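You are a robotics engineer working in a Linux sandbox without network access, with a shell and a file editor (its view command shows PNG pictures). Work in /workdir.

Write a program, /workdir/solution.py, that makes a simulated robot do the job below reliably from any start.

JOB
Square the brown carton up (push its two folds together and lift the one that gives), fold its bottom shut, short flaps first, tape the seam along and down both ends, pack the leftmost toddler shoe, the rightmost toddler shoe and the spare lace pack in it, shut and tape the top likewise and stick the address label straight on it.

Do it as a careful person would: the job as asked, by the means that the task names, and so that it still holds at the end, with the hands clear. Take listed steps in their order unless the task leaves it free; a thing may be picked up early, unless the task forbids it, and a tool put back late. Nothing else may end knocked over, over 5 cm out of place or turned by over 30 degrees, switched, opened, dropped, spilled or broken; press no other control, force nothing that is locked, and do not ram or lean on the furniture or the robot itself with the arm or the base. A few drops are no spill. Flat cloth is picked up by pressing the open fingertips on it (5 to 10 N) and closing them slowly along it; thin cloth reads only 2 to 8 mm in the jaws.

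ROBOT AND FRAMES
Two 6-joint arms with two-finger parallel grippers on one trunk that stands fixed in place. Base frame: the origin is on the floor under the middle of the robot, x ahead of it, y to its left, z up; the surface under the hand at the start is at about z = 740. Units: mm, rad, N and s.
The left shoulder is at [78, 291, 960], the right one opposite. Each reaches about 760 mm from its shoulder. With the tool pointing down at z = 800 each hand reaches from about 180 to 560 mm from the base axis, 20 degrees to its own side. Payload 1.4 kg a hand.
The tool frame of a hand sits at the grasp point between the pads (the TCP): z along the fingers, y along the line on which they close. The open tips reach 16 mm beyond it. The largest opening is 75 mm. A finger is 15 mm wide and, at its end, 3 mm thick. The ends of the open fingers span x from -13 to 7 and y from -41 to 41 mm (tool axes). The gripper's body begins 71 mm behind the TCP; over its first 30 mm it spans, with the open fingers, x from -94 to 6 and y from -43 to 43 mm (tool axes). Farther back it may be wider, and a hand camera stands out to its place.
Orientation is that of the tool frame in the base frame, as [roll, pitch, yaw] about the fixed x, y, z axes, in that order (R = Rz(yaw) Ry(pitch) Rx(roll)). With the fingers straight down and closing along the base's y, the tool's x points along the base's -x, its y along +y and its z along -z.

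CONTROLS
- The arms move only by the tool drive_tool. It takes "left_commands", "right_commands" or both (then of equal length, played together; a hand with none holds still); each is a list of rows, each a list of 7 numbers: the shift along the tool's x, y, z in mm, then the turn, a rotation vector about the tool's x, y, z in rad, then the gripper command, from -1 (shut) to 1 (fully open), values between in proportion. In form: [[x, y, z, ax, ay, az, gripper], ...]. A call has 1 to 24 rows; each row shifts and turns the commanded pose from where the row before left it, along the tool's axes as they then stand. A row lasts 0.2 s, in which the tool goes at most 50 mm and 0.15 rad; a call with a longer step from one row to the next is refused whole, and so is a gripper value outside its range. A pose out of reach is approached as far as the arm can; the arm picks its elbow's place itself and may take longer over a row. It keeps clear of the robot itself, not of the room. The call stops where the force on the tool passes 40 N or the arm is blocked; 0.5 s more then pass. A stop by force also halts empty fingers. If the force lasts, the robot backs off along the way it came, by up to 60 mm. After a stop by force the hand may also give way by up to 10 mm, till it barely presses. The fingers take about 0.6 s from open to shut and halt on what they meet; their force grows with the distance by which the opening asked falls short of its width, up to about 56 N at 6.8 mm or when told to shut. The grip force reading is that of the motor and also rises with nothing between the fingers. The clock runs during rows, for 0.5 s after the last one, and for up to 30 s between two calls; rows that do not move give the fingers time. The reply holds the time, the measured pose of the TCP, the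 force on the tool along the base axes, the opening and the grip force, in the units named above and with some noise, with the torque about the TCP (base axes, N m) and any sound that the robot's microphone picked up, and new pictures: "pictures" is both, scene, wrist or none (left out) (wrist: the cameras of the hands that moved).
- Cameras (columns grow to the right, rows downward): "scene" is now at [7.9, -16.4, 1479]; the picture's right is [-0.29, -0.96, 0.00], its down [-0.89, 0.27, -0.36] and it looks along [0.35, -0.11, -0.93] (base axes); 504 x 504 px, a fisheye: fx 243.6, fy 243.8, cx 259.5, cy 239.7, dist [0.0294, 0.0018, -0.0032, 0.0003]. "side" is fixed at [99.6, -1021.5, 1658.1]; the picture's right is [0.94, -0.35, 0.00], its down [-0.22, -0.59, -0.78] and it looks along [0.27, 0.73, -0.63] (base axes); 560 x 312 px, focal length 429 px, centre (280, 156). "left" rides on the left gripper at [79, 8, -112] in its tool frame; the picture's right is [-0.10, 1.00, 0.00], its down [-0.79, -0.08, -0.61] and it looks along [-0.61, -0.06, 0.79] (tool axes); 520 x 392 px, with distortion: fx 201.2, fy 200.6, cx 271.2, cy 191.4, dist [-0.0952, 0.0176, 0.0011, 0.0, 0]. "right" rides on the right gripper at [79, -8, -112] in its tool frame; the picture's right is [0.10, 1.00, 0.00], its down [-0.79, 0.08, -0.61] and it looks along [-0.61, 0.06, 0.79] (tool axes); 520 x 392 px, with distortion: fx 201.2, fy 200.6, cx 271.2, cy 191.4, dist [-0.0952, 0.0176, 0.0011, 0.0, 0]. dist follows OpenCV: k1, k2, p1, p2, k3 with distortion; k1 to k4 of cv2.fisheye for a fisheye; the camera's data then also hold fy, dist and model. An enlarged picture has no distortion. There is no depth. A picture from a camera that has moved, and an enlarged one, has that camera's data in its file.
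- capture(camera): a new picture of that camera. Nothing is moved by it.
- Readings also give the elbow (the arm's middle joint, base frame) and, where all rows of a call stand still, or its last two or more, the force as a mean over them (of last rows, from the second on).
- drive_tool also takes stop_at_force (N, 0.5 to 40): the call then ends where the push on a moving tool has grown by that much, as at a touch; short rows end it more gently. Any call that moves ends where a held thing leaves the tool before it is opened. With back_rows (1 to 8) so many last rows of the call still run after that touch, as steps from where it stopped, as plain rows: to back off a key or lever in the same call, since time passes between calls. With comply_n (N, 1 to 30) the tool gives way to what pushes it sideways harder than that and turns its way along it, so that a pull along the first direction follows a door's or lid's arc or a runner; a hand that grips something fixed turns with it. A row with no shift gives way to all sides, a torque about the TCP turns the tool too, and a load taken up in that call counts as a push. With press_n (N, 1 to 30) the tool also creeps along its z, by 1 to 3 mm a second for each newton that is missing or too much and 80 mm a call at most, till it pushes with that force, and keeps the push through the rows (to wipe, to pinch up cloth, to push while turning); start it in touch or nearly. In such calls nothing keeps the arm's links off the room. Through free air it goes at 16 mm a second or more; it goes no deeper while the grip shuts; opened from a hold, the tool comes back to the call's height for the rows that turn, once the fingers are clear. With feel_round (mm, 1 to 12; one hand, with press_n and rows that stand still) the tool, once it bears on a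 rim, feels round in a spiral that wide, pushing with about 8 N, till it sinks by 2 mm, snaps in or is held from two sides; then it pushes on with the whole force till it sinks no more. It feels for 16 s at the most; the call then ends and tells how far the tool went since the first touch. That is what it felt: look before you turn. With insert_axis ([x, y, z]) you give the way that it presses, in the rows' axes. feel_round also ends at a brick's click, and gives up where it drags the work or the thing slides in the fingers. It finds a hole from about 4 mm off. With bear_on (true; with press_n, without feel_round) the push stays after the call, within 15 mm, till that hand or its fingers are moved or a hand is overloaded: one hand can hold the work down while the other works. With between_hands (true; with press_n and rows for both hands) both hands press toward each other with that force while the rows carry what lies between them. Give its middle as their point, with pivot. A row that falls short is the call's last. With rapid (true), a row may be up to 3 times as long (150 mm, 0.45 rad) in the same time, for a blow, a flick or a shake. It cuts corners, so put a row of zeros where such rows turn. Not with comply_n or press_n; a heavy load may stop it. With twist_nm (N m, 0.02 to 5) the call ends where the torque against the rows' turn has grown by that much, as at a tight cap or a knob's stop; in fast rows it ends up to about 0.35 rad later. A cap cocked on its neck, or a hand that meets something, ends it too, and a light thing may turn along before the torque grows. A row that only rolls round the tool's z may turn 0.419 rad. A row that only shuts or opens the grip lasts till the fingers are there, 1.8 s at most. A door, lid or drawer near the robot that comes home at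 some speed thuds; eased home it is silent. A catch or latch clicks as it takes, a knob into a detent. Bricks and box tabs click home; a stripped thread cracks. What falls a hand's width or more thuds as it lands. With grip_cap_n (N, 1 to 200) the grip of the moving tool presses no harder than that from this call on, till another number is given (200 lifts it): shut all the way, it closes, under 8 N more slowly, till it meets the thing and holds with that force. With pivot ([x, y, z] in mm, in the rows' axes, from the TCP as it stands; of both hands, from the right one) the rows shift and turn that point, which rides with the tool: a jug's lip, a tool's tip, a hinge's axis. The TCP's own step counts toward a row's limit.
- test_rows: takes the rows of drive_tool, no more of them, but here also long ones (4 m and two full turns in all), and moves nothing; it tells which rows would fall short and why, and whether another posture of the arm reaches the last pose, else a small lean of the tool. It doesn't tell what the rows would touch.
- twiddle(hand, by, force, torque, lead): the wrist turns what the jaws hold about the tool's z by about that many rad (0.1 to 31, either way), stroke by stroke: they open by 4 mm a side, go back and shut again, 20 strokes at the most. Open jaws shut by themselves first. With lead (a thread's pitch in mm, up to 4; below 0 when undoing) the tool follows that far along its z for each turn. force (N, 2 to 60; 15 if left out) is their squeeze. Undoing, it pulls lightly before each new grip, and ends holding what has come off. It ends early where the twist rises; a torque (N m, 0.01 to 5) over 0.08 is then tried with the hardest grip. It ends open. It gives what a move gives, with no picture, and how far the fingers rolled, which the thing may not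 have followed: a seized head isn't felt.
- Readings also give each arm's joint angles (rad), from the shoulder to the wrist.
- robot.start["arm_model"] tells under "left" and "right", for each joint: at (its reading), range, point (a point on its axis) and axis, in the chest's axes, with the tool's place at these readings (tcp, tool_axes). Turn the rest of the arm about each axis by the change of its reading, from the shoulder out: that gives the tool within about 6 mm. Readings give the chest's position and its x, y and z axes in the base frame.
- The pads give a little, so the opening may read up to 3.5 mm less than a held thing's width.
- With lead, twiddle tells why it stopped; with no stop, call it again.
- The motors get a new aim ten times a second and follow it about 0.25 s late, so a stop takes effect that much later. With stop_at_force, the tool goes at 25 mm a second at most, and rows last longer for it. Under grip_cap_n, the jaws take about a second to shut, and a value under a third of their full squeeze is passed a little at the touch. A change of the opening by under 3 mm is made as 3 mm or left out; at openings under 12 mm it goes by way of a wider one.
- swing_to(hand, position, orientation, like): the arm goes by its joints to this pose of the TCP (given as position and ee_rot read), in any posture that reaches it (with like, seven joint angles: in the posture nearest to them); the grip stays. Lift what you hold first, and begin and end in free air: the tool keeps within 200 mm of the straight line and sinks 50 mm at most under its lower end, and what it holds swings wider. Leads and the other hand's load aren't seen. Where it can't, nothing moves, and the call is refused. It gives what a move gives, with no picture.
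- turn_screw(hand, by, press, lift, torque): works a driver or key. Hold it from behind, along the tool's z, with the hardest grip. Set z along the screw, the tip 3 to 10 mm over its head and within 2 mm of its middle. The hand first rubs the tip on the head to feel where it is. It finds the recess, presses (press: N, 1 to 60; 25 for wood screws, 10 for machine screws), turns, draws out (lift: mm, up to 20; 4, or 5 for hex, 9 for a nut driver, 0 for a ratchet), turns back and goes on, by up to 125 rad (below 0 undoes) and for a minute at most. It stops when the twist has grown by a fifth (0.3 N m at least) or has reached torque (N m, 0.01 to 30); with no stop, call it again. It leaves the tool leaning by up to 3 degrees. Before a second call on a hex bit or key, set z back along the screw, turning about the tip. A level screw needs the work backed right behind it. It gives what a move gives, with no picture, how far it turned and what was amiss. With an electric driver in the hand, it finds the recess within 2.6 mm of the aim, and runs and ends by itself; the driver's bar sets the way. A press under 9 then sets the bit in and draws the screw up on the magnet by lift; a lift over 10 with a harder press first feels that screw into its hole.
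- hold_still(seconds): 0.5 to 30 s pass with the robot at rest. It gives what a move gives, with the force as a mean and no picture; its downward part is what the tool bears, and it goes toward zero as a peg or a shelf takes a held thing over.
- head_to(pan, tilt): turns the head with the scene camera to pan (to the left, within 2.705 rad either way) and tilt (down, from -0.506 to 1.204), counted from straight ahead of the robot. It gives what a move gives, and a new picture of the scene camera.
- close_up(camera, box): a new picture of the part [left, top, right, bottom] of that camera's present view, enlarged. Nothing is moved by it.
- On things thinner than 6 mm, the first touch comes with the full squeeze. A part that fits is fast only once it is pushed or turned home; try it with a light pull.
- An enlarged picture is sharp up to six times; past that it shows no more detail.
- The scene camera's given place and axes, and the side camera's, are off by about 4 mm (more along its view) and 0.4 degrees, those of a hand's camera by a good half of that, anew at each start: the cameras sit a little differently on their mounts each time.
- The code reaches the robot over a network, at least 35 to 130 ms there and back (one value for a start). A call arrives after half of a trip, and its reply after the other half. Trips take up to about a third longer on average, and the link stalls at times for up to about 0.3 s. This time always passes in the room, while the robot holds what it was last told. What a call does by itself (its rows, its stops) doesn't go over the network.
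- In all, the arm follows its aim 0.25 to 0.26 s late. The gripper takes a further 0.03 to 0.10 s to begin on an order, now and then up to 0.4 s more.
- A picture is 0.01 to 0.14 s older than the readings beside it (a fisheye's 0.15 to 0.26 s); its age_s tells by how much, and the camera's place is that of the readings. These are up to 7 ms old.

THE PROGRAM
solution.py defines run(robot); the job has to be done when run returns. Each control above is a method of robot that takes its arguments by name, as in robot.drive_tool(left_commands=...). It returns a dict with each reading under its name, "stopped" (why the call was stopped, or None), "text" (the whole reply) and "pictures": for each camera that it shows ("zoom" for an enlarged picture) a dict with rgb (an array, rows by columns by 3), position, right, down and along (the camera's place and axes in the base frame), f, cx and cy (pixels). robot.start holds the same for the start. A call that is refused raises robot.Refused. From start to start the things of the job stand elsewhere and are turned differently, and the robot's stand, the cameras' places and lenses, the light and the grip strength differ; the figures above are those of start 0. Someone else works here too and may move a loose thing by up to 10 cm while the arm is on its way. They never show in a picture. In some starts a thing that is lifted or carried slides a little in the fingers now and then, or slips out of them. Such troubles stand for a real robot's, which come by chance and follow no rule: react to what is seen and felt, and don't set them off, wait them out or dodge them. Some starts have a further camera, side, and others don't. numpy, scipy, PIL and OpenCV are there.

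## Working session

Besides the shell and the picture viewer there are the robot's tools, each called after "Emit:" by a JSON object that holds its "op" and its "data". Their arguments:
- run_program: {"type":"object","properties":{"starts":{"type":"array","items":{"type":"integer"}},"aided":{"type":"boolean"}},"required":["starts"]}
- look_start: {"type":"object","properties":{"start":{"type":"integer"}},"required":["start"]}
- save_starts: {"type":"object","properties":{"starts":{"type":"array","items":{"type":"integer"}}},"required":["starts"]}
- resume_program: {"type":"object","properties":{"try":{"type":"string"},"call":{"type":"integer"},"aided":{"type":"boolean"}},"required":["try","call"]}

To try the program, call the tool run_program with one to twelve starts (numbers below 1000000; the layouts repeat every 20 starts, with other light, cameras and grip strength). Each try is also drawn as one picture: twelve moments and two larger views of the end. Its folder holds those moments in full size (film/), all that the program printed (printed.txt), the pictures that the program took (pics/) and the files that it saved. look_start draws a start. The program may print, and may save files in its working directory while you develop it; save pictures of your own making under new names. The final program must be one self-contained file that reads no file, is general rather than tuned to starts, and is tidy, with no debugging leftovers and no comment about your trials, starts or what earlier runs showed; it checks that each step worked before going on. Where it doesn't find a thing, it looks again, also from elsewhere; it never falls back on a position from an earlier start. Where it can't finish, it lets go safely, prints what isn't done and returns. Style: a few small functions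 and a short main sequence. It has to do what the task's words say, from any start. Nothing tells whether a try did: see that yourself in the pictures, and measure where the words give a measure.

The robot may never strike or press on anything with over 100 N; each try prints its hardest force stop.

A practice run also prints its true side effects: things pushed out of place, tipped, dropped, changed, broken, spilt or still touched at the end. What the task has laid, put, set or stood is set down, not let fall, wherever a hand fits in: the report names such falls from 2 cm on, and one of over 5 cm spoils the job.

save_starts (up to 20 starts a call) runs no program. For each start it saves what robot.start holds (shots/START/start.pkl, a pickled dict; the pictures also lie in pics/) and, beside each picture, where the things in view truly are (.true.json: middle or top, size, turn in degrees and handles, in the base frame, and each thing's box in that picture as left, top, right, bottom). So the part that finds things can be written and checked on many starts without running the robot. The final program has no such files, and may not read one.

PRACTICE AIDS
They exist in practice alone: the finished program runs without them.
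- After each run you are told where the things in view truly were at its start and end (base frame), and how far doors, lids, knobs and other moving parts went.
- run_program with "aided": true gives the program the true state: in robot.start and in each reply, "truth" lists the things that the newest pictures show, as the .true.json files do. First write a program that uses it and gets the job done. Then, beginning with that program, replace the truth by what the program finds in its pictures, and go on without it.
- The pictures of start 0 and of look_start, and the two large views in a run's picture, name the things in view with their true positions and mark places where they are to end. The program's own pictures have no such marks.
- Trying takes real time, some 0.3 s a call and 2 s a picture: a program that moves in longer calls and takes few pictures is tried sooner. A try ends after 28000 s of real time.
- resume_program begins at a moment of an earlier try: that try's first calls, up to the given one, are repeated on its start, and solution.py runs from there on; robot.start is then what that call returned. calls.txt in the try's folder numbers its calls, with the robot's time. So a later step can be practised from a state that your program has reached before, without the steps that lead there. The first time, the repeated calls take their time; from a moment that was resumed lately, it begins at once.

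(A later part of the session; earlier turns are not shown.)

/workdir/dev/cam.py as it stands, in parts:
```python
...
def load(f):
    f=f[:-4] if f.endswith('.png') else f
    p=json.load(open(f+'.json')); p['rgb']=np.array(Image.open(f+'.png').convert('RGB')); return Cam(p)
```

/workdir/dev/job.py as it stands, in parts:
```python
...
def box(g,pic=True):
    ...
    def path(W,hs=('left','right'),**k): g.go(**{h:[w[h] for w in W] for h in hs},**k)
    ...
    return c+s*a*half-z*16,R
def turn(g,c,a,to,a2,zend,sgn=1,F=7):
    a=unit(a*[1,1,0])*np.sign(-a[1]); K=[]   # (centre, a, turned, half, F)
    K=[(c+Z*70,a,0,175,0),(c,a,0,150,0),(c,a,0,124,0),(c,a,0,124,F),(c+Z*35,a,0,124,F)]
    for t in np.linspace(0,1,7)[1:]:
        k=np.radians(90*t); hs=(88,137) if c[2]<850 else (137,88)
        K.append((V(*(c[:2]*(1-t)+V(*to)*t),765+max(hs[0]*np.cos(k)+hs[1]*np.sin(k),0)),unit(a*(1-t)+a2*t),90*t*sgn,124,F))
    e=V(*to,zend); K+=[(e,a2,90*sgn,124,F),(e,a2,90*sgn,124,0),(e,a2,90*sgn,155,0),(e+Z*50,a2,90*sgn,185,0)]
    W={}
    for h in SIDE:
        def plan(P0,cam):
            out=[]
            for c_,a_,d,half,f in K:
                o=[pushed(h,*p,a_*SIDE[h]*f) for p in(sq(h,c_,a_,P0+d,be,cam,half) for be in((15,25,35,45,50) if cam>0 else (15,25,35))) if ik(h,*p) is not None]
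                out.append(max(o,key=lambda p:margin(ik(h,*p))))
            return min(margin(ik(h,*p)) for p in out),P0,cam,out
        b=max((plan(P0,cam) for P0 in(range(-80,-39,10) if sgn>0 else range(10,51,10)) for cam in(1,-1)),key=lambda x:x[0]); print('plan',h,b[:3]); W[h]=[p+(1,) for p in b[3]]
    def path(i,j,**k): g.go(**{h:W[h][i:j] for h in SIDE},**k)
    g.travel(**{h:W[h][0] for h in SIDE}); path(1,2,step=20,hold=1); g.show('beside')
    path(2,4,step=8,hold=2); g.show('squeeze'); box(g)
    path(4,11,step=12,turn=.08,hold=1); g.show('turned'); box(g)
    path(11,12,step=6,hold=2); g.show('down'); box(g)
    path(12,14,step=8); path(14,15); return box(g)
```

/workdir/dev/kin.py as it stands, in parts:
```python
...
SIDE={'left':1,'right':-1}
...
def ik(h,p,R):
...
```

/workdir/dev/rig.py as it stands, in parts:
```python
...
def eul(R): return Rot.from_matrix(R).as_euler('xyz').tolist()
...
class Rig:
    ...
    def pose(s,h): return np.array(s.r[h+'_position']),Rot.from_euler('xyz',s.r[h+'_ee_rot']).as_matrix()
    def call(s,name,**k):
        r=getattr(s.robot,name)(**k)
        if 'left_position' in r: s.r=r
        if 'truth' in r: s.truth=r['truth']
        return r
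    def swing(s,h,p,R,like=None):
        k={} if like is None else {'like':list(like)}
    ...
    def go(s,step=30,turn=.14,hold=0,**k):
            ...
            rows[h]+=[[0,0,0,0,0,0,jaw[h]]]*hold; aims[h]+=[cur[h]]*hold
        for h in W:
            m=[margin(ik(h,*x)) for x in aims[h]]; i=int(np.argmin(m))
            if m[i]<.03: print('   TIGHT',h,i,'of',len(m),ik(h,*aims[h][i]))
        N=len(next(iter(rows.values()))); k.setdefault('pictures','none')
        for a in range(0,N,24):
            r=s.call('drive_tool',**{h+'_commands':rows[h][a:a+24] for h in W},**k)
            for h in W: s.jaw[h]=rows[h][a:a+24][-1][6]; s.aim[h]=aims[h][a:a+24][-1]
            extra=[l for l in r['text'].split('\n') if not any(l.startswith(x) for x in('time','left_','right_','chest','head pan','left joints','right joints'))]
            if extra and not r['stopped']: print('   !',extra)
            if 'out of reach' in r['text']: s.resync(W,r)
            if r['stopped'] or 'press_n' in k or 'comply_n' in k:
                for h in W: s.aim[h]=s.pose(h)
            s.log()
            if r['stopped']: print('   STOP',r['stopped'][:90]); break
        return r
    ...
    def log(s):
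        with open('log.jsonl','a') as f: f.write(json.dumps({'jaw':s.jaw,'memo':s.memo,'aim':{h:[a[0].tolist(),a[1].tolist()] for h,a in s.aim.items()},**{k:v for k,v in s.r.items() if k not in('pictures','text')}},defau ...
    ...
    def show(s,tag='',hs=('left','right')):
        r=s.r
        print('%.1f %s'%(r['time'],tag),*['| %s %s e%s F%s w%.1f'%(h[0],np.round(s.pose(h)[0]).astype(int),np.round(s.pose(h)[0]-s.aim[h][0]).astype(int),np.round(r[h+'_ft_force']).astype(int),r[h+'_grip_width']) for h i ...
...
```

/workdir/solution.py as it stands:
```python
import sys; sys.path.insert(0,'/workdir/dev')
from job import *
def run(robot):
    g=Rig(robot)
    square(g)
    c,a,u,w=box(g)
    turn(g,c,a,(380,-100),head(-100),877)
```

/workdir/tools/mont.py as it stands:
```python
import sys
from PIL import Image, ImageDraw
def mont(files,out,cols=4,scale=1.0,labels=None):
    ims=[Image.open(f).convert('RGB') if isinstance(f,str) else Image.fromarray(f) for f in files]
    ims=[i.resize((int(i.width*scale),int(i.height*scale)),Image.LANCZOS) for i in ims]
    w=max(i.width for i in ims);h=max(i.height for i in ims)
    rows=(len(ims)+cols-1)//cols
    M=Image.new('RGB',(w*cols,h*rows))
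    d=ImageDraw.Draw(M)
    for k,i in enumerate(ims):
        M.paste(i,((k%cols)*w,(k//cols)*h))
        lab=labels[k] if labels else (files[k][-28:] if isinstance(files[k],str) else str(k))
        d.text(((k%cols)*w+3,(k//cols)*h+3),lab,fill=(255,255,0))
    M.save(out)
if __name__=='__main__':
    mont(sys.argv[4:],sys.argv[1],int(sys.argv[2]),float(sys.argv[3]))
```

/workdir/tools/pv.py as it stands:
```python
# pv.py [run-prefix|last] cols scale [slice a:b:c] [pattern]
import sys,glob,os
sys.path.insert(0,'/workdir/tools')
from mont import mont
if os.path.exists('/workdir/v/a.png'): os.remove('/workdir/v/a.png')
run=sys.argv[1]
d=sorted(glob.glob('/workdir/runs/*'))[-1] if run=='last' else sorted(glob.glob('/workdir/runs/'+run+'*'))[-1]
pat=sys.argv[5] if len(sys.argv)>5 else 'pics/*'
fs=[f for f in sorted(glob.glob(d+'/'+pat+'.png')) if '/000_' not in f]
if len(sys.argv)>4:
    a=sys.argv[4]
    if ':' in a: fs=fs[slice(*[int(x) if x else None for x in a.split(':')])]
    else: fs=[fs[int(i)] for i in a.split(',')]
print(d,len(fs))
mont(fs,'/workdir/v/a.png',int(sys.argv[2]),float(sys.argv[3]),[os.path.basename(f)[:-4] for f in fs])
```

Emit:
{"op": "run_program", "data": {"starts": [3], "aided": true}}

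```text
start 3: the program ran to its end; ended at 68 s after 47 calls; force stops 0; side effects: none; picture: runs/020_start3/film.png
truly, at the start (base frame, mm): brown carton middle [405.0, -44.0, 742.0], turned -102.0 degrees; toddler shoe middle [570.0, 231.0, 771.0], turned -128.0 degrees; brown carton inside top [362.0, -34.0, 828.0], turned -102.0 degrees; toddler shoe middle [501.0, 129.0, 771.0], turned -113.0 degrees; spare lace pack middle [434.0, 261.0, 754.0], turned -31.0 degrees; address label middle [673.0, 30.0, 815.0], turned -102.0 degrees; brown carton front bottom flap middle [313.0, -24.0, 742.0], turned to 0.0 degrees (shut 90.0, open 0.0); brown carton left bottom flap middle [325.0, 10.0, 749.0], turned to 0.0 degrees (shut 90.0, open 0.0); brown carton back bottom flap middle [278.0, -190.0, 752.0], turned to 0.0 degrees (shut 90.0, open 0.0); brown carton right bottom flap middle [274.0, -225.0, 745.0], turned to -0.0 degrees (shut 90.0, open 0.0); brown carton left wall middle [413.0, -9.0, 749.0], turned to 2.0 degrees (shut 90.0, open 0.0); brown carton back wall middle [370.0, -210.0, 752.0], turned to 178.0 degrees (shut 90.0, open 0.0); brown carton right wall middle [362.0, -244.0, 745.0], turned to 2.0 degrees (shut 90.0, open 0.0); brown carton left top flap middle [500.0, -28.0, 749.0], turned to 0.0 degrees (shut 90.0, open 0.0); brown carton front top flap middle [497.0, -63.0, 742.0], turned to 0.0 degrees (shut 90.0, open 0.0); brown carton back top flap middle [461.0, -229.0, 752.0], turned to 0.0 degrees (shut 90.0, open 0.0)
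truly, at the end (base frame, mm): brown carton middle [371.0, 52.0, 742.0], turned -113.0 degrees; toddler shoe middle [570.0, 231.0, 771.0], turned -128.0 degrees; brown carton inside top [330.0, 69.0, 828.0], turned -113.0 degrees; toddler shoe middle [503.0, 156.0, 771.0], turned -111.0 degrees; spare lace pack middle [434.0, 261.0, 754.0], turned -31.0 degrees; address label middle [673.0, 30.0, 815.0], turned -102.0 degrees; brown carton left wall middle [399.0, 119.0, 814.0], turned to 54.5 degrees (shut 90.0, open 0.0); brown carton left top flap middle [482.0, 83.0, 813.0], turned to 1.2 degrees (shut 90.0, open 0.0); brown carton back wall middle [333.0, -39.0, 884.0], turned to 125.5 degrees (shut 90.0, open 0.0); brown carton left bottom flap middle [316.0, 153.0, 814.0], turned to -0.0 degrees (shut 90.0, open 0.0); brown carton back top flap middle [420.0, -75.0, 884.0], turned to 0.1 degrees (shut 90.0, open 0.0); brown carton back bottom flap middle [247.0, -3.0, 884.0], turned to 0.2 degrees (shut 90.0, open 0.0); brown carton right top flap middle [389.0, -140.0, 812.0], turned to 1.2 degrees (shut 90.0, open 0.0); brown carton front top flap middle [458.0, 16.0, 743.0], turned to 1.1 degrees (shut 90.0, open 0.0); brown carton front bottom flap middle [284.0, 88.0, 743.0], turned to 1.1 degrees (shut 90.0, open 0.0); brown carton right wall middle [305.0, -106.0, 812.0], turned to 54.5 degrees (shut 90.0, open 0.0)
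truly, parts that move: brown carton front bottom flap turns from 90 (shut) to 0 (open) degrees: 0 at the start, 0 to 1.1 on the way, 1.1 at the end; brown carton left bottom flap turns from 90 (shut) to 0 (open) degrees: 0 at the start, 0 to 0 on the way, -0 at the end; brown carton back bottom flap turns from 90 (shut) to 0 (open) degrees: 0 at the start, 0 to 0.2 on the way, 0.2 at the end; brown carton right bottom flap turns from 90 (shut) to 0 (open) degrees: -0 at the start, -0 to -0 on the way, 0 at the end; brown carton left wall turns from 90 (shut) to 0 (open) degrees: 2 at the start, 2 to 135 on the way, 54.5 at the end; brown carton back wall turns from 90 (shut) to 0 (open) degrees: 178 at the start, 45 to 178 on the way, 125.5 at the end; brown carton right wall turns from 90 (shut) to 0 (open) degrees: 2 at the start, 2 to 135 on the way, 54.5 at the end; brown carton left top flap turns from 90 (shut) to 0 (open) degrees: 0 at the start, 0 to 1.3 on the way, 1.2 at the end
    box [ 391.  -105.5  831. ] a [-0.24 -0.97 -0.02] w [-0.01 -0.02  1.  ] bbf=0 btf=0 bw=79 fbf=0 ftf=0 lbf=0 ltf=0 lw=101 rbf=-0 rtf=-0 rw=101
    box [ 392.5 -100.5  845.5] a [-0.23 -0.96  0.12] w [0.03 0.12 0.99] btf=0 bw=86 fbf=0 ftf=0 lbf=0 ltf=1 lw=94 rbf=-0 rtf=-0 rw=94
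    box [392.  -91.5 822. ] a [-0.26 -0.96  0.  ] w [-0.01  0.    1.  ] bbf=0 btf=0 bw=67 ftf=0 lbf=-0 ltf=1 lw=114 rbf=0 rtf=0 rw=113
    box [390.5 -85.  822.5] a [-0.24 -0.97  0.  ] w [-0.  0.  1.] bbf=0 btf=0 bw=68 ftf=0 lbf=-0 ltf=1 lw=112 rbf=0 rtf=0 rw=112
    box [401.5 -51.  806. ] a [-0.25 -0.97  0.  ] w [ 0.01 -0.    1.  ] bbf=0 btf=0 bw=45 ftf=0 lbf=-0 ltf=1 lw=135 rbf=0 rtf=0 rw=135
39.5 over | l [449 134 878] e[  3  13 -21] F[-3  2 -4] w0.0 | r [ 391 -109  876] e[-1 -8 19] F[-7 -8  7] w49.6
    box [ 383.5 -119.   828. ] a [-0.25 -0.97  0.  ] w [ 0. -0.  1.] bbf=0 btf=0 bw=97 ftf=0 lbf=-0 ltf=1 lw=83 rbf=0 rtf=0 rw=83
    box [ 383.5 -119.   828. ] a [-0.25 -0.97  0.  ] w [ 0. -0.  1.] bbf=0 btf=0 bw=97 ftf=0 lbf=-0 ltf=1 lw=83 rbf=0 rtf=0 rw=83
plan left (0.19655598296555965, -80, 1)
plan right (0.09606558504336138, -70, 1)
52.3 beside | l [422  42 837] e[1 0 8] F[-3  2  5] w74.8 | r [ 332 -276  835] e[-2 -1  4] F[-2 -3  4] w74.8
54.8 squeeze | l [419  22 832] e[15 18  3] F[ 0 10  4] w74.8 | r [ 344 -255  833] e[  7 -12   1] F[-3 -6  4] w74.8
    box [ 387.  -121.5  829. ] a [-0.26 -0.96  0.  ] w [-0.01  0.    1.  ] bbf=0 btf=0 bw=91 ftf=0 lbf=-0 ltf=1 lw=89 rbf=0 rtf=0 rw=89
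62.5 turned | l [400  17 932] e[ 2 -3 13] F[3 1 3] w74.8 | r [ 358 -227  916] e[-1 -2  0] F[-4  0  0] w74.8
    box [339.  -75.  857.5] a [-0.29 -0.92  0.26] w [0.08 0.25 0.97] bbf=0 btf=0 bw=122 ftf=1 lbf=-0 ltf=1 lw=58 rbf=0 rtf=0 rw=58
64.7 down | l [402  14 927] e[ 4 -6 34] F[-1  1  6] w75.1 | r [ 361 -228  894] e[ 2 -2  3] F[-1 -1  1] w74.8
    box [337.  -77.5 854.5] a [-0.3  -0.92  0.24] w [0.08 0.23 0.97] bbf=0 btf=0 bw=123 ftf=1 lbf=-0 ltf=1 lw=57 rbf=0 rtf=0 rw=57
    box [352.    6.5 813. ] a [-0.39 -0.92 -0.01] w [-0.   -0.01  1.  ] bbf=0 btf=0 bw=126 fbf=1 ftf=1 lbf=-0 ltf=1 lw=54 rtf=1 rw=54
```

```bash
cd /workdir && python tools/pv.py last 3 0.7 0:3 'pics/*zoom' && cp v/a.png v/b.png && ls runs/020_start3/pics | grep side.png | tail -8 && python tools/pv.py last 3 0.8 -6: 'pics/*side' && cat runs/020_start3/calls.txt | tr '\n' ';'
```

```text
/workdir/runs/020_start3 3
026_side.png
029_side.png
035_side.png
037_side.png
043_side.png
048_side.png
051_side.png
055_side.png
/workdir/runs/020_start3 6
1 3.0 s drive_tool;2 5.2 s drive_tool;3 8.0 s drive_tool;4 10.3 s drive_tool;5 15.7 s drive_tool;6 21.1 s drive_tool;7 22.8 s drive_tool;8 26.4 s drive_tool;9 26.5 s capture;10 26.6 s capture;11 28.4 s drive_tool;12 28.6 s capture;13 28.7 s capture;14 28.9 s close_up;15 31.9 s drive_tool;16 32.0 s capture;17 32.1 s capture;18 32.2 s close_up;19 35.9 s drive_tool;20 36.0 s capture;21 36.1 s capture;22 39.5 s drive_tool;23 39.7 s capture;24 39.8 s capture;25 39.9 s close_up;26 45.4 s drive_tool;27 47.0 s drive_tool;28 47.1 s capture;29 47.2 s capture;30 47.4 s capture;31 47.5 s capture;32 50.7 s drive_tool;33 52.3 s drive_tool;34 54.8 s drive_tool;35 54.9 s capture;36 55.0 s capture;37 60.6 s drive_tool;38 62.5 s drive_tool;39 62.6 s capture;40 62.7 s capture;41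 64.7 s drive_tool;42 64.8 s capture;43 65.0 s capture;44 67.0 s drive_tool;45 68.1 s drive_tool;46 68.2 s capture;47 68.3 s capture;
```

View /workdir/v/b.png

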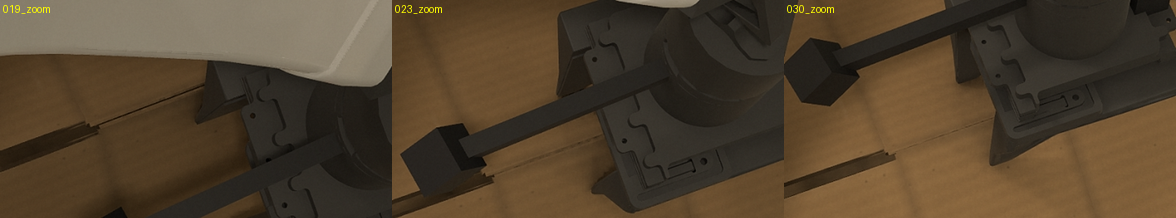

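View /workdir/v/a.png

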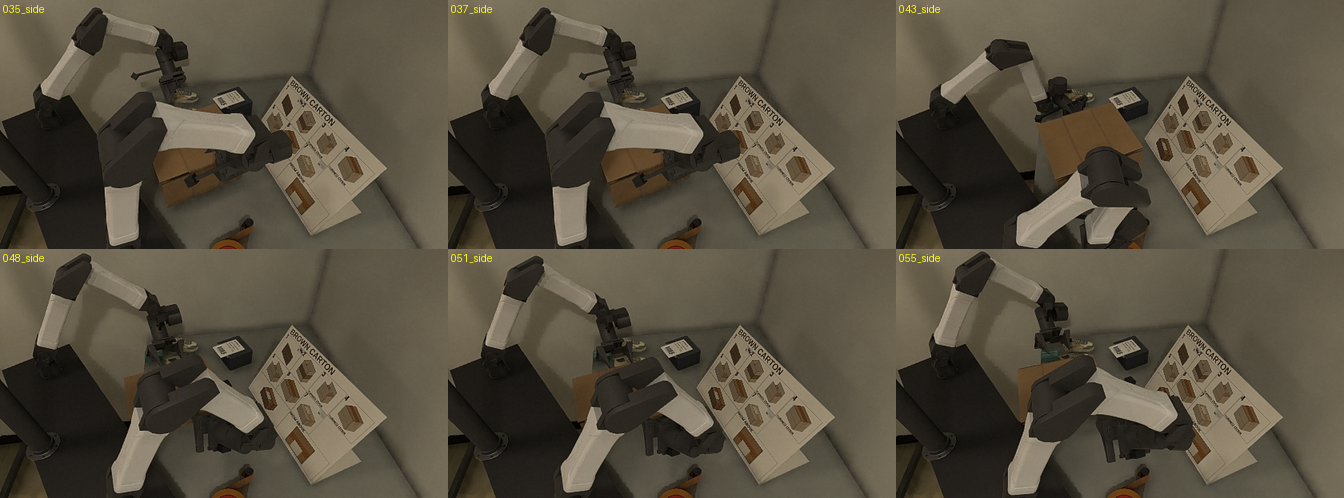

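```bash
cd /workdir
python - <<'E'
s=open('dev/job.py').read()
s=s.replace("    path(4,11,step=12,turn=.08,hold=1); g.show('turned'); box(g)\n","    for i in range(4,11): path(i,i+1,step=12,turn=.08,hold=1,pictures='wrist'); g.show(K[i][2]); box(g); print('       ',[round(np.degrees(np.arccos(abs(g.pose(h)[1][:,2]@K[i][1])))) for h in SIDE])\n")
open('dev/job.py','w').write(s)
E
sed -i '/    square(g)/d' solution.py
```

```text
(no output)
```

Emit:
{"op": "resume_program", "data": {"try": "020_start3", "call": 29, "aided": true}}

```text
start 3: the program ran to its end; ended at 74 s after 35 calls; force stops 0; side effects: none; picture: runs/021_start3/film.png
truly, at the start (base frame, mm): brown carton middle [405.0, -44.0, 742.0], turned -102.0 degrees; toddler shoe middle [570.0, 231.0, 771.0], turned -128.0 degrees; brown carton inside top [362.0, -34.0, 828.0], turned -102.0 degrees; toddler shoe middle [501.0, 129.0, 771.0], turned -113.0 degrees; spare lace pack middle [434.0, 261.0, 754.0], turned -31.0 degrees; address label middle [673.0, 30.0, 815.0], turned -102.0 degrees; brown carton front bottom flap middle [313.0, -24.0, 742.0], turned to 0.0 degrees (shut 90.0, open 0.0); brown carton left bottom flap middle [325.0, 10.0, 749.0], turned to 0.0 degrees (shut 90.0, open 0.0); brown carton back bottom flap middle [278.0, -190.0, 752.0], turned to 0.0 degrees (shut 90.0, open 0.0); brown carton right bottom flap middle [274.0, -225.0, 745.0], turned to -0.0 degrees (shut 90.0, open 0.0); brown carton left wall middle [413.0, -9.0, 749.0], turned to 2.0 degrees (shut 90.0, open 0.0); brown carton back wall middle [370.0, -210.0, 752.0], turned to 178.0 degrees (shut 90.0, open 0.0); brown carton right wall middle [362.0, -244.0, 745.0],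 turned to 2.0 degrees (shut 90.0, open 0.0); brown carton left top flap middle [500.0, -28.0, 749.0], turned to 0.0 degrees (shut 90.0, open 0.0); brown carton front top flap middle [497.0, -63.0, 742.0], turned to 0.0 degrees (shut 90.0, open 0.0); brown carton back top flap middle [461.0, -229.0, 752.0], turned to 0.0 degrees (shut 90.0, open 0.0)
truly, at the end (base frame, mm): toddler shoe middle [570.0, 231.0, 771.0], turned -128.0 degrees; toddler shoe middle [502.0, 129.0, 771.0], turned -114.0 degrees; spare lace pack middle [434.0, 261.0, 754.0], turned -31.0 degrees; address label middle [673.0, 30.0, 815.0], turned -102.0 degrees; brown carton back top flap middle [406.0, -233.0, 898.0], turned to 1.6 degrees (shut 90.0, open 0.0); brown carton back wall middle [315.0, -208.0, 899.0], turned to 115.3 degrees (shut 90.0, open 0.0); brown carton right top flap middle [379.0, -315.0, 819.0], turned to -0.7 degrees (shut 90.0, open 0.0); brown carton right wall middle [293.0, -290.0, 820.0], turned to 64.7 degrees (shut 90.0, open 0.0); brown carton back bottom flap middle [225.0, -183.0, 899.0], turned to 0.3 degrees (shut 90.0, open 0.0); brown carton left wall middle [357.0, -56.0, 821.0], turned to 64.7 degrees (shut 90.0, open 0.0); brown carton right bottom flap middle [206.0, -266.0, 820.0], turned to 0.5 degrees (shut 90.0, open 0.0); brown carton left top flap middle [444.0, -80.0, 821.0], turned to 1.1 degrees (shut 90.0, open 0.0); brown carton left bottom flap middle [271.0, -32.0, 821.0], turned to -0.0 degrees (shut 90.0, open 0.0); red tape gun middle [242.0, -484.0, 769.0], turned 49.0 degrees; brown carton front bottom flap middle [244.0, -113.0, 742.0], turned to 0.9 degrees (shut 90.0, open 0.0); carton leaflet middle [658.0, -373.0, 873.0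], turned -107.0 degrees
truly, parts that move: brown carton front bottom flap turns from 90 (shut) to 0 (open) degrees: 0 at the start, 0 to 1.2 on the way, 0.9 at the end; brown carton left bottom flap turns from 90 (shut) to 0 (open) degrees: 0 at the start, 0 to 0 on the way, -0 at the end; brown carton back bottom flap turns from 90 (shut) to 0 (open) degrees: 0 at the start, 0 to 0.3 on the way, 0.3 at the end; brown carton right bottom flap turns from 90 (shut) to 0 (open) degrees: -0 at the start, -0 to 0.5 on the way, 0.5 at the end; brown carton left wall turns from 90 (shut) to 0 (open) degrees: 2 at the start, 2 to 135 on the way, 64.7 at the end; brown carton back wall turns from 90 (shut) to 0 (open) degrees: 178 at the start, 45 to 178 on the way, 115.3 at the end; brown carton right wall turns from 90 (shut) to 0 (open) degrees: 2 at the start, 2 to 135 on the way, 64.7 at the end; brown carton left top flap turns from 90 (shut) to 0 (open) degrees: 0 at the start, 0 to 1.3 on the way, 1.1 at the end
] F[-2 -1  4] w74.8
54.8 squeeze | l [420  22 832] e[15 17  3] F[1 9 3] w74.8 | r [ 344 -255  833] e[  7 -12   1] F[-3 -6  3] w74.8
    box [ 387.  -121.5  829. ] a [-0.26 -0.96  0.  ] w [-0.01  0.    1.  ] bbf=0 btf=0 bw=91 fbf=0 ftf=0 lbf=-0 ltf=1 lw=89 rbf=0 rtf=0 rw=89
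56.5 0 | l [419  22 856] e[15 18 -7] F[ 5  7 -5] w75.1 | r [ 344 -255  863] e[  7 -12  -3] F[ 0 -5 -2] w74.8
    box [ 386.5 -121.5  855.5] a [-0.26 -0.97  0.03] w [0.03 0.02 1.  ] bbf=0 btf=0 bw=92 fbf=0 lbf=-0 ltf=1 lw=88 rbf=0 rtf=0 rw=88
        [17, 26]
58.8 15.0 | l [413  23 882] e[ 21  17 -11] F[ 6  7 -4] w75.1 | r [ 344 -249  890] e[  9 -12  -4] F[ 0 -7 -4] w74.8
    box [ 379.5 -114.5  866. ] a [-0.31 -0.95 -0.07] w [ 0.23 -0.14  0.96] bbf=0 btf=0 bw=86 fbf=0 lbf=-0 ltf=1 lw=94 rbf=0 rtf=0 rw=94
        [36, 35]
60.6 30.0 | l [404  18 908] e[ 8  7 -9] F[-1  2 -4] w74.8 | r [ 339 -235  915] e[-1 -1 -6] F[-2 -1 -4] w74.8
    box [ 361.  -114.   865.5] a [-0.38 -0.87 -0.31] w [-0.12 -0.29  0.95] bbf=0 btf=0 bw=64 fbf=1 ftf=1 lbf=-0 ltf=1 lw=116 rbf=0 rtf=0 rw=116
        [25, 33]
62.6 45.0 | l [401  19 923] e[  5   4 -10] F[-2  3 -3] w74.8 | r [ 341 -229  938] e[-2 -1 -4] F[-2 -2 -2] w74.8
    box [ 353.5 -118.5  860. ] a [-0.36 -0.89 -0.27] w [-0.1  -0.25  0.96] bbf=0 btf=0 bw=63 fbf=1 ftf=1 lbf=-0 ltf=1 lw=117 rbf=0 rtf=0 rw=117
        [25, 41]
64.5 60.0 | l [395  19 931] e[-1  2 -7] F[-1  1 -2] w74.8 | r [ 348 -226  948] e[-1  0  1] F[-4  1 -2] w74.8
    box [ 335.5 -146.5  828. ] a [-0.3  -0.95  0.  ] w [ 0. -0.  1.] bbf=0 btf=0 bw=96 fbf=1 lbf=-0 ltf=1 lw=84 rbf=0 rtf=0 rw=84
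        [24, 41]
66.4 75.0 | l [394  19 932] e[-2  1 -4] F[-1  1 -2] w74.8 | r [ 358 -227  944] e[4 1 9] F[-3  2  4] w74.8
    box [ 339. -147.  830.] a [-0.3  -0.95  0.  ] w [ 0.03 -0.01  1.  ] bbf=0 btf=4 bw=96 fbf=1 lbf=-0 ltf=1 lw=84 rbf=0 rtf=0 rw=84
        [32, 32]
68.3 90.0 | l [396  20 920] e[-1  0  1] F[-5  1 -1] w74.8 | r [ 373 -225  954] e[14  1 37] F[-3 -1 15] w74.5
    box [ 344. -144.  832.] a [-0.3  -0.95  0.  ] w [ 0.07 -0.02  1.  ] bbf=0 btf=5 bw=93 fbf=1 lbf=-0 ltf=1 lw=87 rbf=0 rtf=-0 rw=87
        [34, 28]
70.6 down | l [400  19 898] e[ 3 -2  5] F[-1  0  2] w74.8 | r [ 382 -223  947] e[23  3 56] F[-1  0 19] w74.5
    box [ 348.5 -132.5  832. ] a [-0.3  -0.95  0.  ] w [ 0.07 -0.02  1.  ] bbf=0 btf=5 bw=85 fbf=1 lbf=-0 ltf=1 lw=95 rbf=0 rtf=-0 rw=95
    box [ 325.  -173.   820.5] a [-0.26 -0.96 -0.  ] w [-0.01 -0.    1.  ] bbf=0 btf=2 bw=115 fbf=1 lbf=-0 ltf=1 lw=65 rbf=0 rtf=-1 rw=65
```

```bash
cd /workdir && python - <<'E'
s=open('dev/job.py').read()
s=s.replace("for be in((15,25,35,45,50) if cam>0 else (15,25,35)))","for be in (B,))").replace("def plan(P0,cam):","def plan(P0,cam,B):")
s=s.replace("plan(P0,cam) for P0 in","plan(P0,cam,B) for B in (20,27,35) for P0 in").replace(",P0,cam,out",",P0,(cam,B),out").replace("sgn=1,F=7","sgn=1,F=16").replace("K=[(c+Z*70,a,0,175,0)","K=[(c+Z*40,a,0,160,0)").replace("(e+Z*50,a2,90*sgn,185,0)","(e+Z*20,a2,90*sgn,165,0)")
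open('dev/job.py','w').write(s)
E
```

```text
(no output)
```

Emit:
{"op": "resume_program", "data": {"try": "020_start3", "call": 29, "aided": true}}

```text
start 3: the program crashed; ended at 48 s after 2 calls; force stops 0; side effects: none; picture: runs/022_start3/film.png
truly, at the start (base frame, mm): brown carton middle [405.0, -44.0, 742.0], turned -102.0 degrees; toddler shoe middle [570.0, 231.0, 771.0], turned -128.0 degrees; brown carton inside top [362.0, -34.0, 828.0], turned -102.0 degrees; toddler shoe middle [501.0, 129.0, 771.0], turned -113.0 degrees; spare lace pack middle [434.0, 261.0, 754.0], turned -31.0 degrees; address label middle [673.0, 30.0, 815.0], turned -102.0 degrees; brown carton front bottom flap middle [313.0, -24.0, 742.0], turned to 0.0 degrees (shut 90.0, open 0.0); brown carton left bottom flap middle [325.0, 10.0, 749.0], turned to 0.0 degrees (shut 90.0, open 0.0); brown carton back bottom flap middle [278.0, -190.0, 752.0], turned to 0.0 degrees (shut 90.0, open 0.0); brown carton right bottom flap middle [274.0, -225.0, 745.0], turned to -0.0 degrees (shut 90.0, open 0.0); brown carton left wall middle [413.0, -9.0, 749.0], turned to 2.0 degrees (shut 90.0, open 0.0); brown carton back wall middle [370.0, -210.0, 752.0], turned to 178.0 degrees (shut 90.0, open 0.0); brown carton right wall middle [362.0, -244.0, 745.0], turned to 2.0 degrees (shut 90.0, open 0.0); brown carton left top flap middle [500.0, -28.0, 749.0], turned to 0.0 degrees (shut 90.0, open 0.0); brown carton front top flap middle [497.0, -63.0, 742.0], turned to 0.0 degrees (shut 90.0, open 0.0); brown carton back top flap middle [461.0, -229.0, 752.0], turned to 0.0 degrees (shut 90.0, open 0.0)
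truly, at the end (base frame, mm): brown carton middle [386.0, -109.0, 742.0], turned -104.0 degrees; toddler shoe middle [570.0, 231.0, 771.0], turned -128.0 degrees; toddler shoe middle [502.0, 130.0, 771.0], turned -114.0 degrees; spare lace pack middle [434.0, 261.0, 754.0], turned -31.0 degrees; address label middle [673.0, 30.0, 815.0], turned -102.0 degrees; brown carton right wall middle [353.0, -237.0, 828.0], turned to 82.9 degrees (shut 90.0, open 0.0); brown carton left wall middle [414.0, -1.0, 828.0], turned to 82.9 degrees (shut 90.0, open 0.0); brown carton back wall middle [381.0, -129.0, 914.0], turned to 97.1 degrees (shut 90.0, open 0.0); brown carton right top flap middle [440.0, -259.0, 828.0], turned to 0.0 degrees (shut 90.0, open 0.0); brown carton left bottom flap middle [326.0, 22.0, 828.0], turned to -0.0 degrees (shut 90.0, open 0.0); brown carton right bottom flap middle [266.0, -214.0, 828.0], turned to 0.0 degrees (shut 90.0, open 0.0); brown carton left top flap middle [500.0, -24.0, 828.0], turned to 1.2 degrees (shut 90.0, open 0.0); brown carton back top flap middle [472.0, -152.0, 914.0], turned to 0.1 degrees (shut 90.0, open 0.0); brown carton back bottom flap middle [290.0, -105.0, 914.0], turned to 0.0 degrees (shut 90.0, open 0.0); brown carton front top flap middle [477.0, -132.0, 742.0], turned to 0.0 degrees (shut 90.0, open 0.0); brown carton front bottom flap middle [295.0, -85.0, 742.0], turned to 0.2 degrees (shut 90.0, open 0.0)
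truly, parts that move: brown carton front bottom flap turns from 90 (shut) to 0 (open) degrees: 0 at the start, 0 to 0.2 on the way, 0.2 at the end; brown carton left bottom flap turns from 90 (shut) to 0 (open) degrees: 0 at the start, 0 to 0 on the way, -0 at the end; brown carton back bottom flap turns from 90 (shut) to 0 (open) degrees: 0 at the start, 0 to 0 on the way, 0 at the end; brown carton right bottom flap turns from 90 (shut) to 0 (open) degrees: -0 at the start, -0 to -0 on the way, 0 at the end; brown carton left wall turns from 90 (shut) to 0 (open) degrees: 2 at the start, 2 to 82.9 on the way, 82.9 at the end; brown carton back wall turns from 90 (shut) to 0 (open) degrees: 178 at the start, 97.1 to 178 on the way, 97.1 at the end; brown carton right wall turns from 90 (shut) to 0 (open) degrees: 2 at the start, 2 to 82.9 on the way, 82.9 at the end; brown carton left top flap turns from 90 (shut) to 0 (open) degrees: 0 at the start, 0 to 1.2 on the way, 1.2 at the end
    box [ 383.5 -119.   828. ] a [-0.25 -0.97  0.  ] w [ 0. -0.  1.] bbf=0 btf=0 bw=97 fbf=0 ftf=0 lbf=-0 ltf=1 lw=83 rbf=0 rtf=0 rw=83
Traceback (most recent call last):
  File "solution.py", line 6, in run
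    turn(g,c,a,(380,-100),head(-100),877)
    ~~~~^^^^^^^^^^^^^^^^^^^^^^^^^^^^^^^^^
  File "/workdir/dev/job.py", line 58, in turn
    b=max((plan(P0,cam,B) for B in (20,27,35) for P0 in(range(-80,-39,10) if sgn>0 else range(10,51,10)) for cam in(1,-1)),key=lambda x:x[0]); print('plan',h,b[:3]); W[h]=[p+(1,) for p in b[3]]
  File "/workdir/dev/job.py", line 58, in <genexpr>
    b=max((plan(P0,cam,B) for B in (20,27,35) for P0 in(range(-80,-39,10) if sgn>0 else range(10,51,10)) for cam in(1,-1)),key=lambda x:x[0]); print('plan',h,b[:3]); W[h]=[p+(1,) for p in b[3]]
           ~~~~^^^^^^^^^^
  File "/workdir/dev/job.py", line 56, in plan
    out.append(max(o,key=lambda p:margin(ik(h,*p))))
               ~~~^^^^^^^^^^^^^^^^^^^^^^^^^^^^^^^^^
ValueError: max() iterable argument is empty
```

```bash
cd /workdir && cat > tools/dry.py <<'E'
"""dry run: python tools/dry.py RUN TIME  -> runs solution.py on a perfect mock robot from that logged moment (catches errors / reach)"""
import sys,json,glob,os,pickle,runpy,tempfile; sys.path.insert(0,'/workdir/dev')
from rig import *
d=glob.glob('/workdir/runs/%03d_*'%int(sys.argv[1]))[0]; T=float(sys.argv[2]); k=int(d.split('start')[1])%20
L=[json.loads(l) for l in open(d+'/log.jsonl')]; S=pickle.load(open(f'/workdir/shots/{k}/start.pkl','rb'))
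class M:
    Refused=Exception
    def __init__(s):
        E=[e for e in L if e['time']<=T+.05]; tr={}
        for e in E or L[:1]:
            for t in e.get('truth',[]): tr[t['name']+(str(round(t['centre'][0]/60)) if t['name']=='toddler shoe' else '')]=t
        s.start=dict(E[-1] if E else S); s.start['pictures']=S['pictures']; s.start['truth']=list(tr.values()); s.r=dict(s.start)
        s.cmd={h:(np.array(E[-1]['aim'][h][0]),np.array(E[-1]['aim'][h][1])) if E else (np.array(S[h+'_position']),Rot.from_euler('xyz',S[h+'_ee_rot']).as_matrix()) for h in SIDE}
    def out(s):
        r=dict(s.r,text='',stopped=None)
        for h,(p,R) in s.cmd.items():
            r[h+'_position']=list(p); r[h+'_ee_rot']=eul(R); q=ik(h,p,R)
            if q is not None: r[h+'_joint angles']=list(np.insert(q,2,0))
        s.r=r; return r
    def drive_tool(s,**k):
        for h in SIDE:
            for row in k.get(h+'_commands',[]):
                assert np.linalg.norm(row[:3])<=50.01 and np.linalg.norm(row[3:6])<=.1501 and abs(row[6])<=1,row
                p,R=s.cmd[h]; s.cmd[h]=(p+R@row[:3],R@Rot.from_rotvec(row[3:6]).as_matrix())
        return s.out()
    def swing_to(s,hand,position,orientation,**k): s.cmd[hand]=(np.array(position),Rot.from_euler('xyz',orientation).as_matrix()); return s.out()
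    def __getattr__(s,n): return lambda **k:s.out()
os.chdir(tempfile.mkdtemp()); runpy.run_path('/workdir/solution.py')['run'](M())
E
python - <<'E'
s=open('/workdir/dev/job.py').read()
s=s.replace("                out.append(max(o,","                if not o: return -9,\n                out.append(max(o,")
open('/workdir/dev/job.py','w').write(s)
s=open('/workdir/dev/rig.py').read()
s=s.replace("        if 'truth' in r: s.truth=r['truth']\n","        if 'truth' in r: s.truth=r['truth']\n        if name!='drive_tool': s.log()\n")
open('/workdir/dev/rig.py','w').write(s)
E
python tools/dry.py 20 47.2 | grep -v box | head -30
```

```text
plan left (0.3155190746109502, -70, (1, 27))
plan right (0.13911184589527248, -70, (1, 27))
   ! ['']
   ! ['']
47.0 beside | l [418  42 830] e[0 0 0] F[-3  0 -2] w0.0 | r [ 336 -276  830] e[0 0 0] F[-3  3 -2] w49.6
   ! ['']
47.0 squeeze | l [379 -10 835] e[0 0 0] F[-3  0 -2] w0.0 | r [ 327 -231  834] e[0 0 0] F[-3  3 -2] w49.6
   ! ['']
47.0 0 | l [378 -10 870] e[0 0 0] F[-3  0 -2] w0.0 | r [ 327 -231  869] e[0 0 0] F[-3  3 -2] w49.6
        [19, 21]
   ! ['']
47.0 15.0 | l [379  -7 896] e[0 0 0] F[-3  0 -2] w0.0 | r [ 331 -229  894] e[0 0 0] F[-3  3 -2] w49.6
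        [20, 21]
   ! ['']
47.0 30.0 | l [380  -4 924] e[0 0 0] F[-3  0 -2] w0.0 | r [ 335 -227  921] e[0 0 0] F[-3  3 -2] w49.6
        [21, 22]
   ! ['']
47.0 45.0 | l [381  -1 941] e[0 0 0] F[-3  0 -2] w0.0 | r [ 340 -225  938] e[0 0 0] F[-3  3 -2] w49.6
        [22, 23]
   ! ['']
47.0 60.0 | l [384   1 945] e[0 0 0] F[-3  0 -2] w0.0 | r [ 345 -222  943] e[0 0 0] F[-3  3 -2] w49.6
        [23, 23]
   ! ['']
47.0 75.0 | l [386   4 938] e[0 0 0] F[-3  0 -2] w0.0 | r [ 350 -220  936] e[0 0 0] F[-3  3 -2] w49.6
        [24, 24]
   ! ['']
47.0 90.0 | l [388   7 919] e[0 0 0] F[-3  0 -2] w0.0 | r [ 356 -217  917] e[0 0 0] F[-3  3 -2] w49.6
        [26, 25]
   ! ['']
47.0 down | l [388   7 894] e[0 0 0] F[-3  0 -2] w0.0 | r [ 355 -217  892] e[0 0 0] F[-3  3 -2] w49.6
```

Emit:
{"op": "resume_program", "data": {"try": "020_start3", "call": 29, "aided": true}}

```text
start 3: the program ran to its end; ended at 74 s after 35 calls; force stops 0; side effects: none; picture: runs/023_start3/film.png
truly, at the start (base frame, mm): brown carton middle [405.0, -44.0, 742.0], turned -102.0 degrees; toddler shoe middle [570.0, 231.0, 771.0], turned -128.0 degrees; brown carton inside top [362.0, -34.0, 828.0], turned -102.0 degrees; toddler shoe middle [501.0, 129.0, 771.0], turned -113.0 degrees; spare lace pack middle [434.0, 261.0, 754.0], turned -31.0 degrees; address label middle [673.0, 30.0, 815.0], turned -102.0 degrees; brown carton front bottom flap middle [313.0, -24.0, 742.0], turned to 0.0 degrees (shut 90.0, open 0.0); brown carton left bottom flap middle [325.0, 10.0, 749.0], turned to 0.0 degrees (shut 90.0, open 0.0); brown carton back bottom flap middle [278.0, -190.0, 752.0], turned to 0.0 degrees (shut 90.0, open 0.0); brown carton right bottom flap middle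 [274.0, -225.0, 745.0], turned to -0.0 degrees (shut 90.0, open 0.0); brown carton left wall middle [413.0, -9.0, 749.0], turned to 2.0 degrees (shut 90.0, open 0.0); brown carton back wall middle [370.0, -210.0, 752.0], turned to 178.0 degrees (shut 90.0, open 0.0); brown carton right wall middle [362.0, -244.0, 745.0], turned to 2.0 degrees (shut 90.0, open 0.0); brown carton left top flap middle [500.0, -28.0, 749.0], turned to 0.0 degrees (shut 90.0, open 0.0); brown carton front top flap middle [497.0, -63.0, 742.0], turned to 0.0 degrees (shut 90.0, open 0.0); brown carton back top flap middle [461.0, -229.0, 752.0], turned to 0.0 degrees (shut 90.0, open 0.0)
truly, at the end (base frame, mm): brown carton middle [189.0, -62.0, 876.0], turned -77.0 degrees; toddler shoe middle [570.0, 231.0, 771.0], turned -128.0 degrees; brown carton inside top [274.0, -42.0, 921.0], turned -77.0 degrees; toddler shoe middle [513.0, 115.0, 771.0], turned -113.0 degrees; spare lace pack middle [434.0, 261.0, 754.0], turned -31.0 degrees; address label middle [673.0, 30.0, 815.0], turned -102.0 degrees; brown carton right wall middle [295.0, -216.0, 876.0], turned to 51.7 degrees (shut 90.0, open 0.0); brown carton right bottom flap middle [294.0, -216.0, 966.0], turned to -0.0 degrees (shut 90.0, open 0.0); brown carton right top flap middle [294.0, -216.0, 787.0], turned to 0.0 degrees (shut 90.0, open 0.0); brown carton back wall middle [347.0, -134.0, 876.0], turned to 128.3 degrees (shut 90.0, open 0.0); brown carton back bottom flap middle [347.0, -134.0, 970.0], turned to 0.1 degrees (shut 90.0, open 0.0); brown carton left wall middle [242.0, 21.0, 876.0], turned to 51.7 degrees (shut 90.0, open 0.0); brown carton back top flap middle [346.0, -134.0, 783.0], turned to 0.5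 degrees (shut 90.0, open 0.0); brown carton left bottom flap middle [242.0, 21.0, 966.0], turned to 0.0 degrees (shut 90.0, open 0.0); brown carton left top flap middle [242.0, 20.0, 787.0], turned to 0.6 degrees (shut 90.0, open 0.0); red tape gun middle [242.0, -484.0, 769.0], turned 49.0 degrees
truly, parts that move: brown carton front bottom flap turns from 90 (shut) to 0 (open) degrees: 0 at the start, 0 to 0.2 on the way, 0.1 at the end; brown carton left bottom flap turns from 90 (shut) to 0 (open) degrees: 0 at the start, 0 to 0 on the way, 0 at the end; brown carton back bottom flap turns from 90 (shut) to 0 (open) degrees: 0 at the start, 0 to 0.1 on the way, 0.1 at the end; brown carton right bottom flap turns from 90 (shut) to 0 (open) degrees: -0 at the start, -0 to -0 on the way, -0 at the end; brown carton left wall turns from 90 (shut) to 0 (open) degrees: 2 at the start, 2 to 82.9 on the way, 51.7 at the end; brown carton back wall turns from 90 (shut) to 0 (open) degrees: 178 at the start, 97.1 to 178 on the way, 128.3 at the end; brown carton right wall turns from 90 (shut) to 0 (open) degrees: 2 at the start, 2 to 82.9 on the way, 51.7 at the end; brown carton left top flap turns from 90 (shut) to 0 (open) degrees: 0 at the start, 0 to 1.2 on the way, 0.6 at the end
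| l [428  42 860] e[10  0 29] F[-3  3  9] w74.5 | r [ 334 -278  841] e[-2 -2 10] F[0 0 3] w75.1
54.6 squeeze | l [392  -7 848] e[14  3 14] F[2 2 4] w74.8 | r [ 332 -236  833] e[ 4 -4 -1] F[-1 -3  2] w75.1
    box [ 341.5 -104.   798. ] a [-0.24 -0.97  0.09] w [0.01 0.09 1.  ] bbf=0 btf=0 bw=157 ftf=0 lbf=-0 ltf=1 lw=23 rbf=0 rtf=0 rw=23
56.3 0 | l [384  -8 866] e[ 5  3 -3] F[ 2 -1 -4] w74.8 | r [ 329 -233  865] e[ 2 -2 -3] F[ 2  1 -6] w75.1
    box [ 338.  -102.5  820. ] a [-0.24 -0.95  0.18] w [0.1  0.16 0.98] bbf=0 btf=0 bw=157 ftf=0 lbf=-0 ltf=1 lw=23 rbf=0 rtf=0 rw=23
        [21, 22]
58.2 15.0 | l [378  -6 891] e[ 0  2 -5] F[ 0  0 -2] w74.8 | r [ 330 -230  889] e[-1 -1 -5] F[-1  1 -4] w75.1
    box [324.5 -97.  849. ] a [-0.18 -0.97  0.17] w [0.32 0.11 0.94] bbf=0 btf=0 bw=158 fbf=0 lbf=-0 ltf=1 lw=22 rbf=0 rw=22
        [21, 23]
60.1 30.0 | l [379  -4 916] e[-1  0 -8] F[-1  0 -2] w74.8 | r [ 335 -226  914] e[ 0  1 -7] F[-3  2 -3] w75.1
    box [318. -91. 880.] a [-0.12 -0.98  0.18] w [0.57 0.08 0.82] bbf=0 btf=0 bw=158 ftf=0 lbf=-0 ltf=1 lw=22 rbf=0 rtf=0 rw=22
        [22, 23]
62.0 45.0 | l [380  -2 933] e[-1 -1 -8] F[-1  1 -3] w74.8 | r [ 338 -225  935] e[-2  0 -3] F[-4  4  1] w75.1
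    box [313.5 -88.5 906.5] a [-0.07 -0.98  0.19] w [0.77 0.07 0.63] bbf=0 btf=0 bw=156 ftf=0 lbf=-0 ltf=1 lw=24 rbf=0 rtf=0 rw=24
        [23, 23]
63.9 60.0 | l [382   1 945] e[-2  0 -1] F[-4  1  0] w74.8 | r [ 343 -223  942] e[-3  0 -1] F[-4  2 -1] w75.1
    box [312.5 -86.  920. ] a [-0.02 -0.98  0.21] w [0.93 0.06 0.36] bbf=0 btf=0 bw=153 fbf=0 lbf=-0 ltf=1 lw=27 rbf=0 rtf=0 rw=27
        [24, 24]
65.8 75.0 | l [384   4 937] e[-1  0 -1] F[-5  0  0] w74.8 | r [ 349 -221  936] e[-2 -1  0] F[-4  1  0] w74.8
    box [301.5 -83.  902.5] a [ 0.11 -0.97  0.2 ] w [ 0.99  0.11 -0.03] bbf=0 btf=0 bw=147 fbf=0 lbf=-0 ltf=1 lw=33 rbf=0 rtf=0 rw=33
        [25, 24]
67.7 90.0 | l [386   7 918] e[-2  0 -1] F[-5  1  0] w74.8 | r [ 355 -218  917] e[-1 -1  0] F[-2  0  1] w74.8
    box [297.  -78.  888.5] a [ 0.16 -0.98  0.14] w [ 0.98  0.13 -0.18] bbf=0 btf=0 bw=147 fbf=0 lbf=-0 ltf=1 lw=33 rbf=0 rtf=0 rw=33
        [26, 25]
70.1 down | l [388   6 895] e[-1 -1  1] F[-4  0  2] w74.8 | r [ 356 -218  895] e[ 1 -1  3] F[ 0 -2  2] w74.8
    box [303. -75. 885.] a [ 0.13 -0.99  0.03] w [ 0.97  0.12 -0.19] bbf=0 btf=0 bw=147 fbf=0 lbf=-0 ltf=1 lw=33 rbf=0 rtf=0 rw=33
    box [268.5 -97.5 876. ] a [ 0.22 -0.98  0.  ] w [0.98 0.22 0.  ] bbf=0 btf=0 bw=128 lbf=0 ltf=1 lw=52 rbf=-0 rtf=0 rw=52
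```

```bash
cd /workdir && sed -i "s/if not any(l.startswith(x)/if l and not any(l.startswith(x)/" dev/rig.py; head -c 900 runs/023_start3/printed.txt
```

```text
    box [ 383.5 -119.   828. ] a [-0.25 -0.97  0.  ] w [ 0. -0.  1.] bbf=0 btf=0 bw=97 fbf=0 ftf=0 lbf=-0 ltf=1 lw=83 rbf=0 rtf=0 rw=83
plan left (0.3155190746109502, -70, (1, 27))
plan right (0.13911184589527248, -70, (1, 27))
51.6 beside | l [428  42 860] e[10  0 29] F[-3  3  9] w74.5 | r [ 334 -278  841] e[-2 -2 10] F[0 0 3] w75.1
54.6 squeeze | l [392  -7 848] e[14  3 14] F[2 2 4] w74.8 | r [ 332 -236  833] e[ 4 -4 -1] F[-1 -3  2] w75.1
    box [ 341.5 -104.   798. ] a [-0.24 -0.97  0.09] w [0.01 0.09 1.  ] bbf=0 btf=0 bw=157 ftf=0 lbf=-0 ltf=1 lw=23 rbf=0 rtf=0 rw=23
56.3 0 | l [384  -8 866] e[ 5  3 -3] F[ 2 -1 -4] w74.8 | r [ 329 -233  865] e[ 2 -2 -3] F[ 2  1 -6] w75.1
    box [ 338.  -102.5  820. ] a [-0.24 -0.95  0.18] w [0.1  0.16 0.98] bbf=0 btf=0 bw=157 ftf=0 lbf=-0 ltf=1 lw=23 rbf=0 rtf=0 rw=23
        [21, 22]
58.2 15.0 | l [378  -6 891] e[ 0  2 -5] F[ 0  0 -2] w74.8 | r [ 
```

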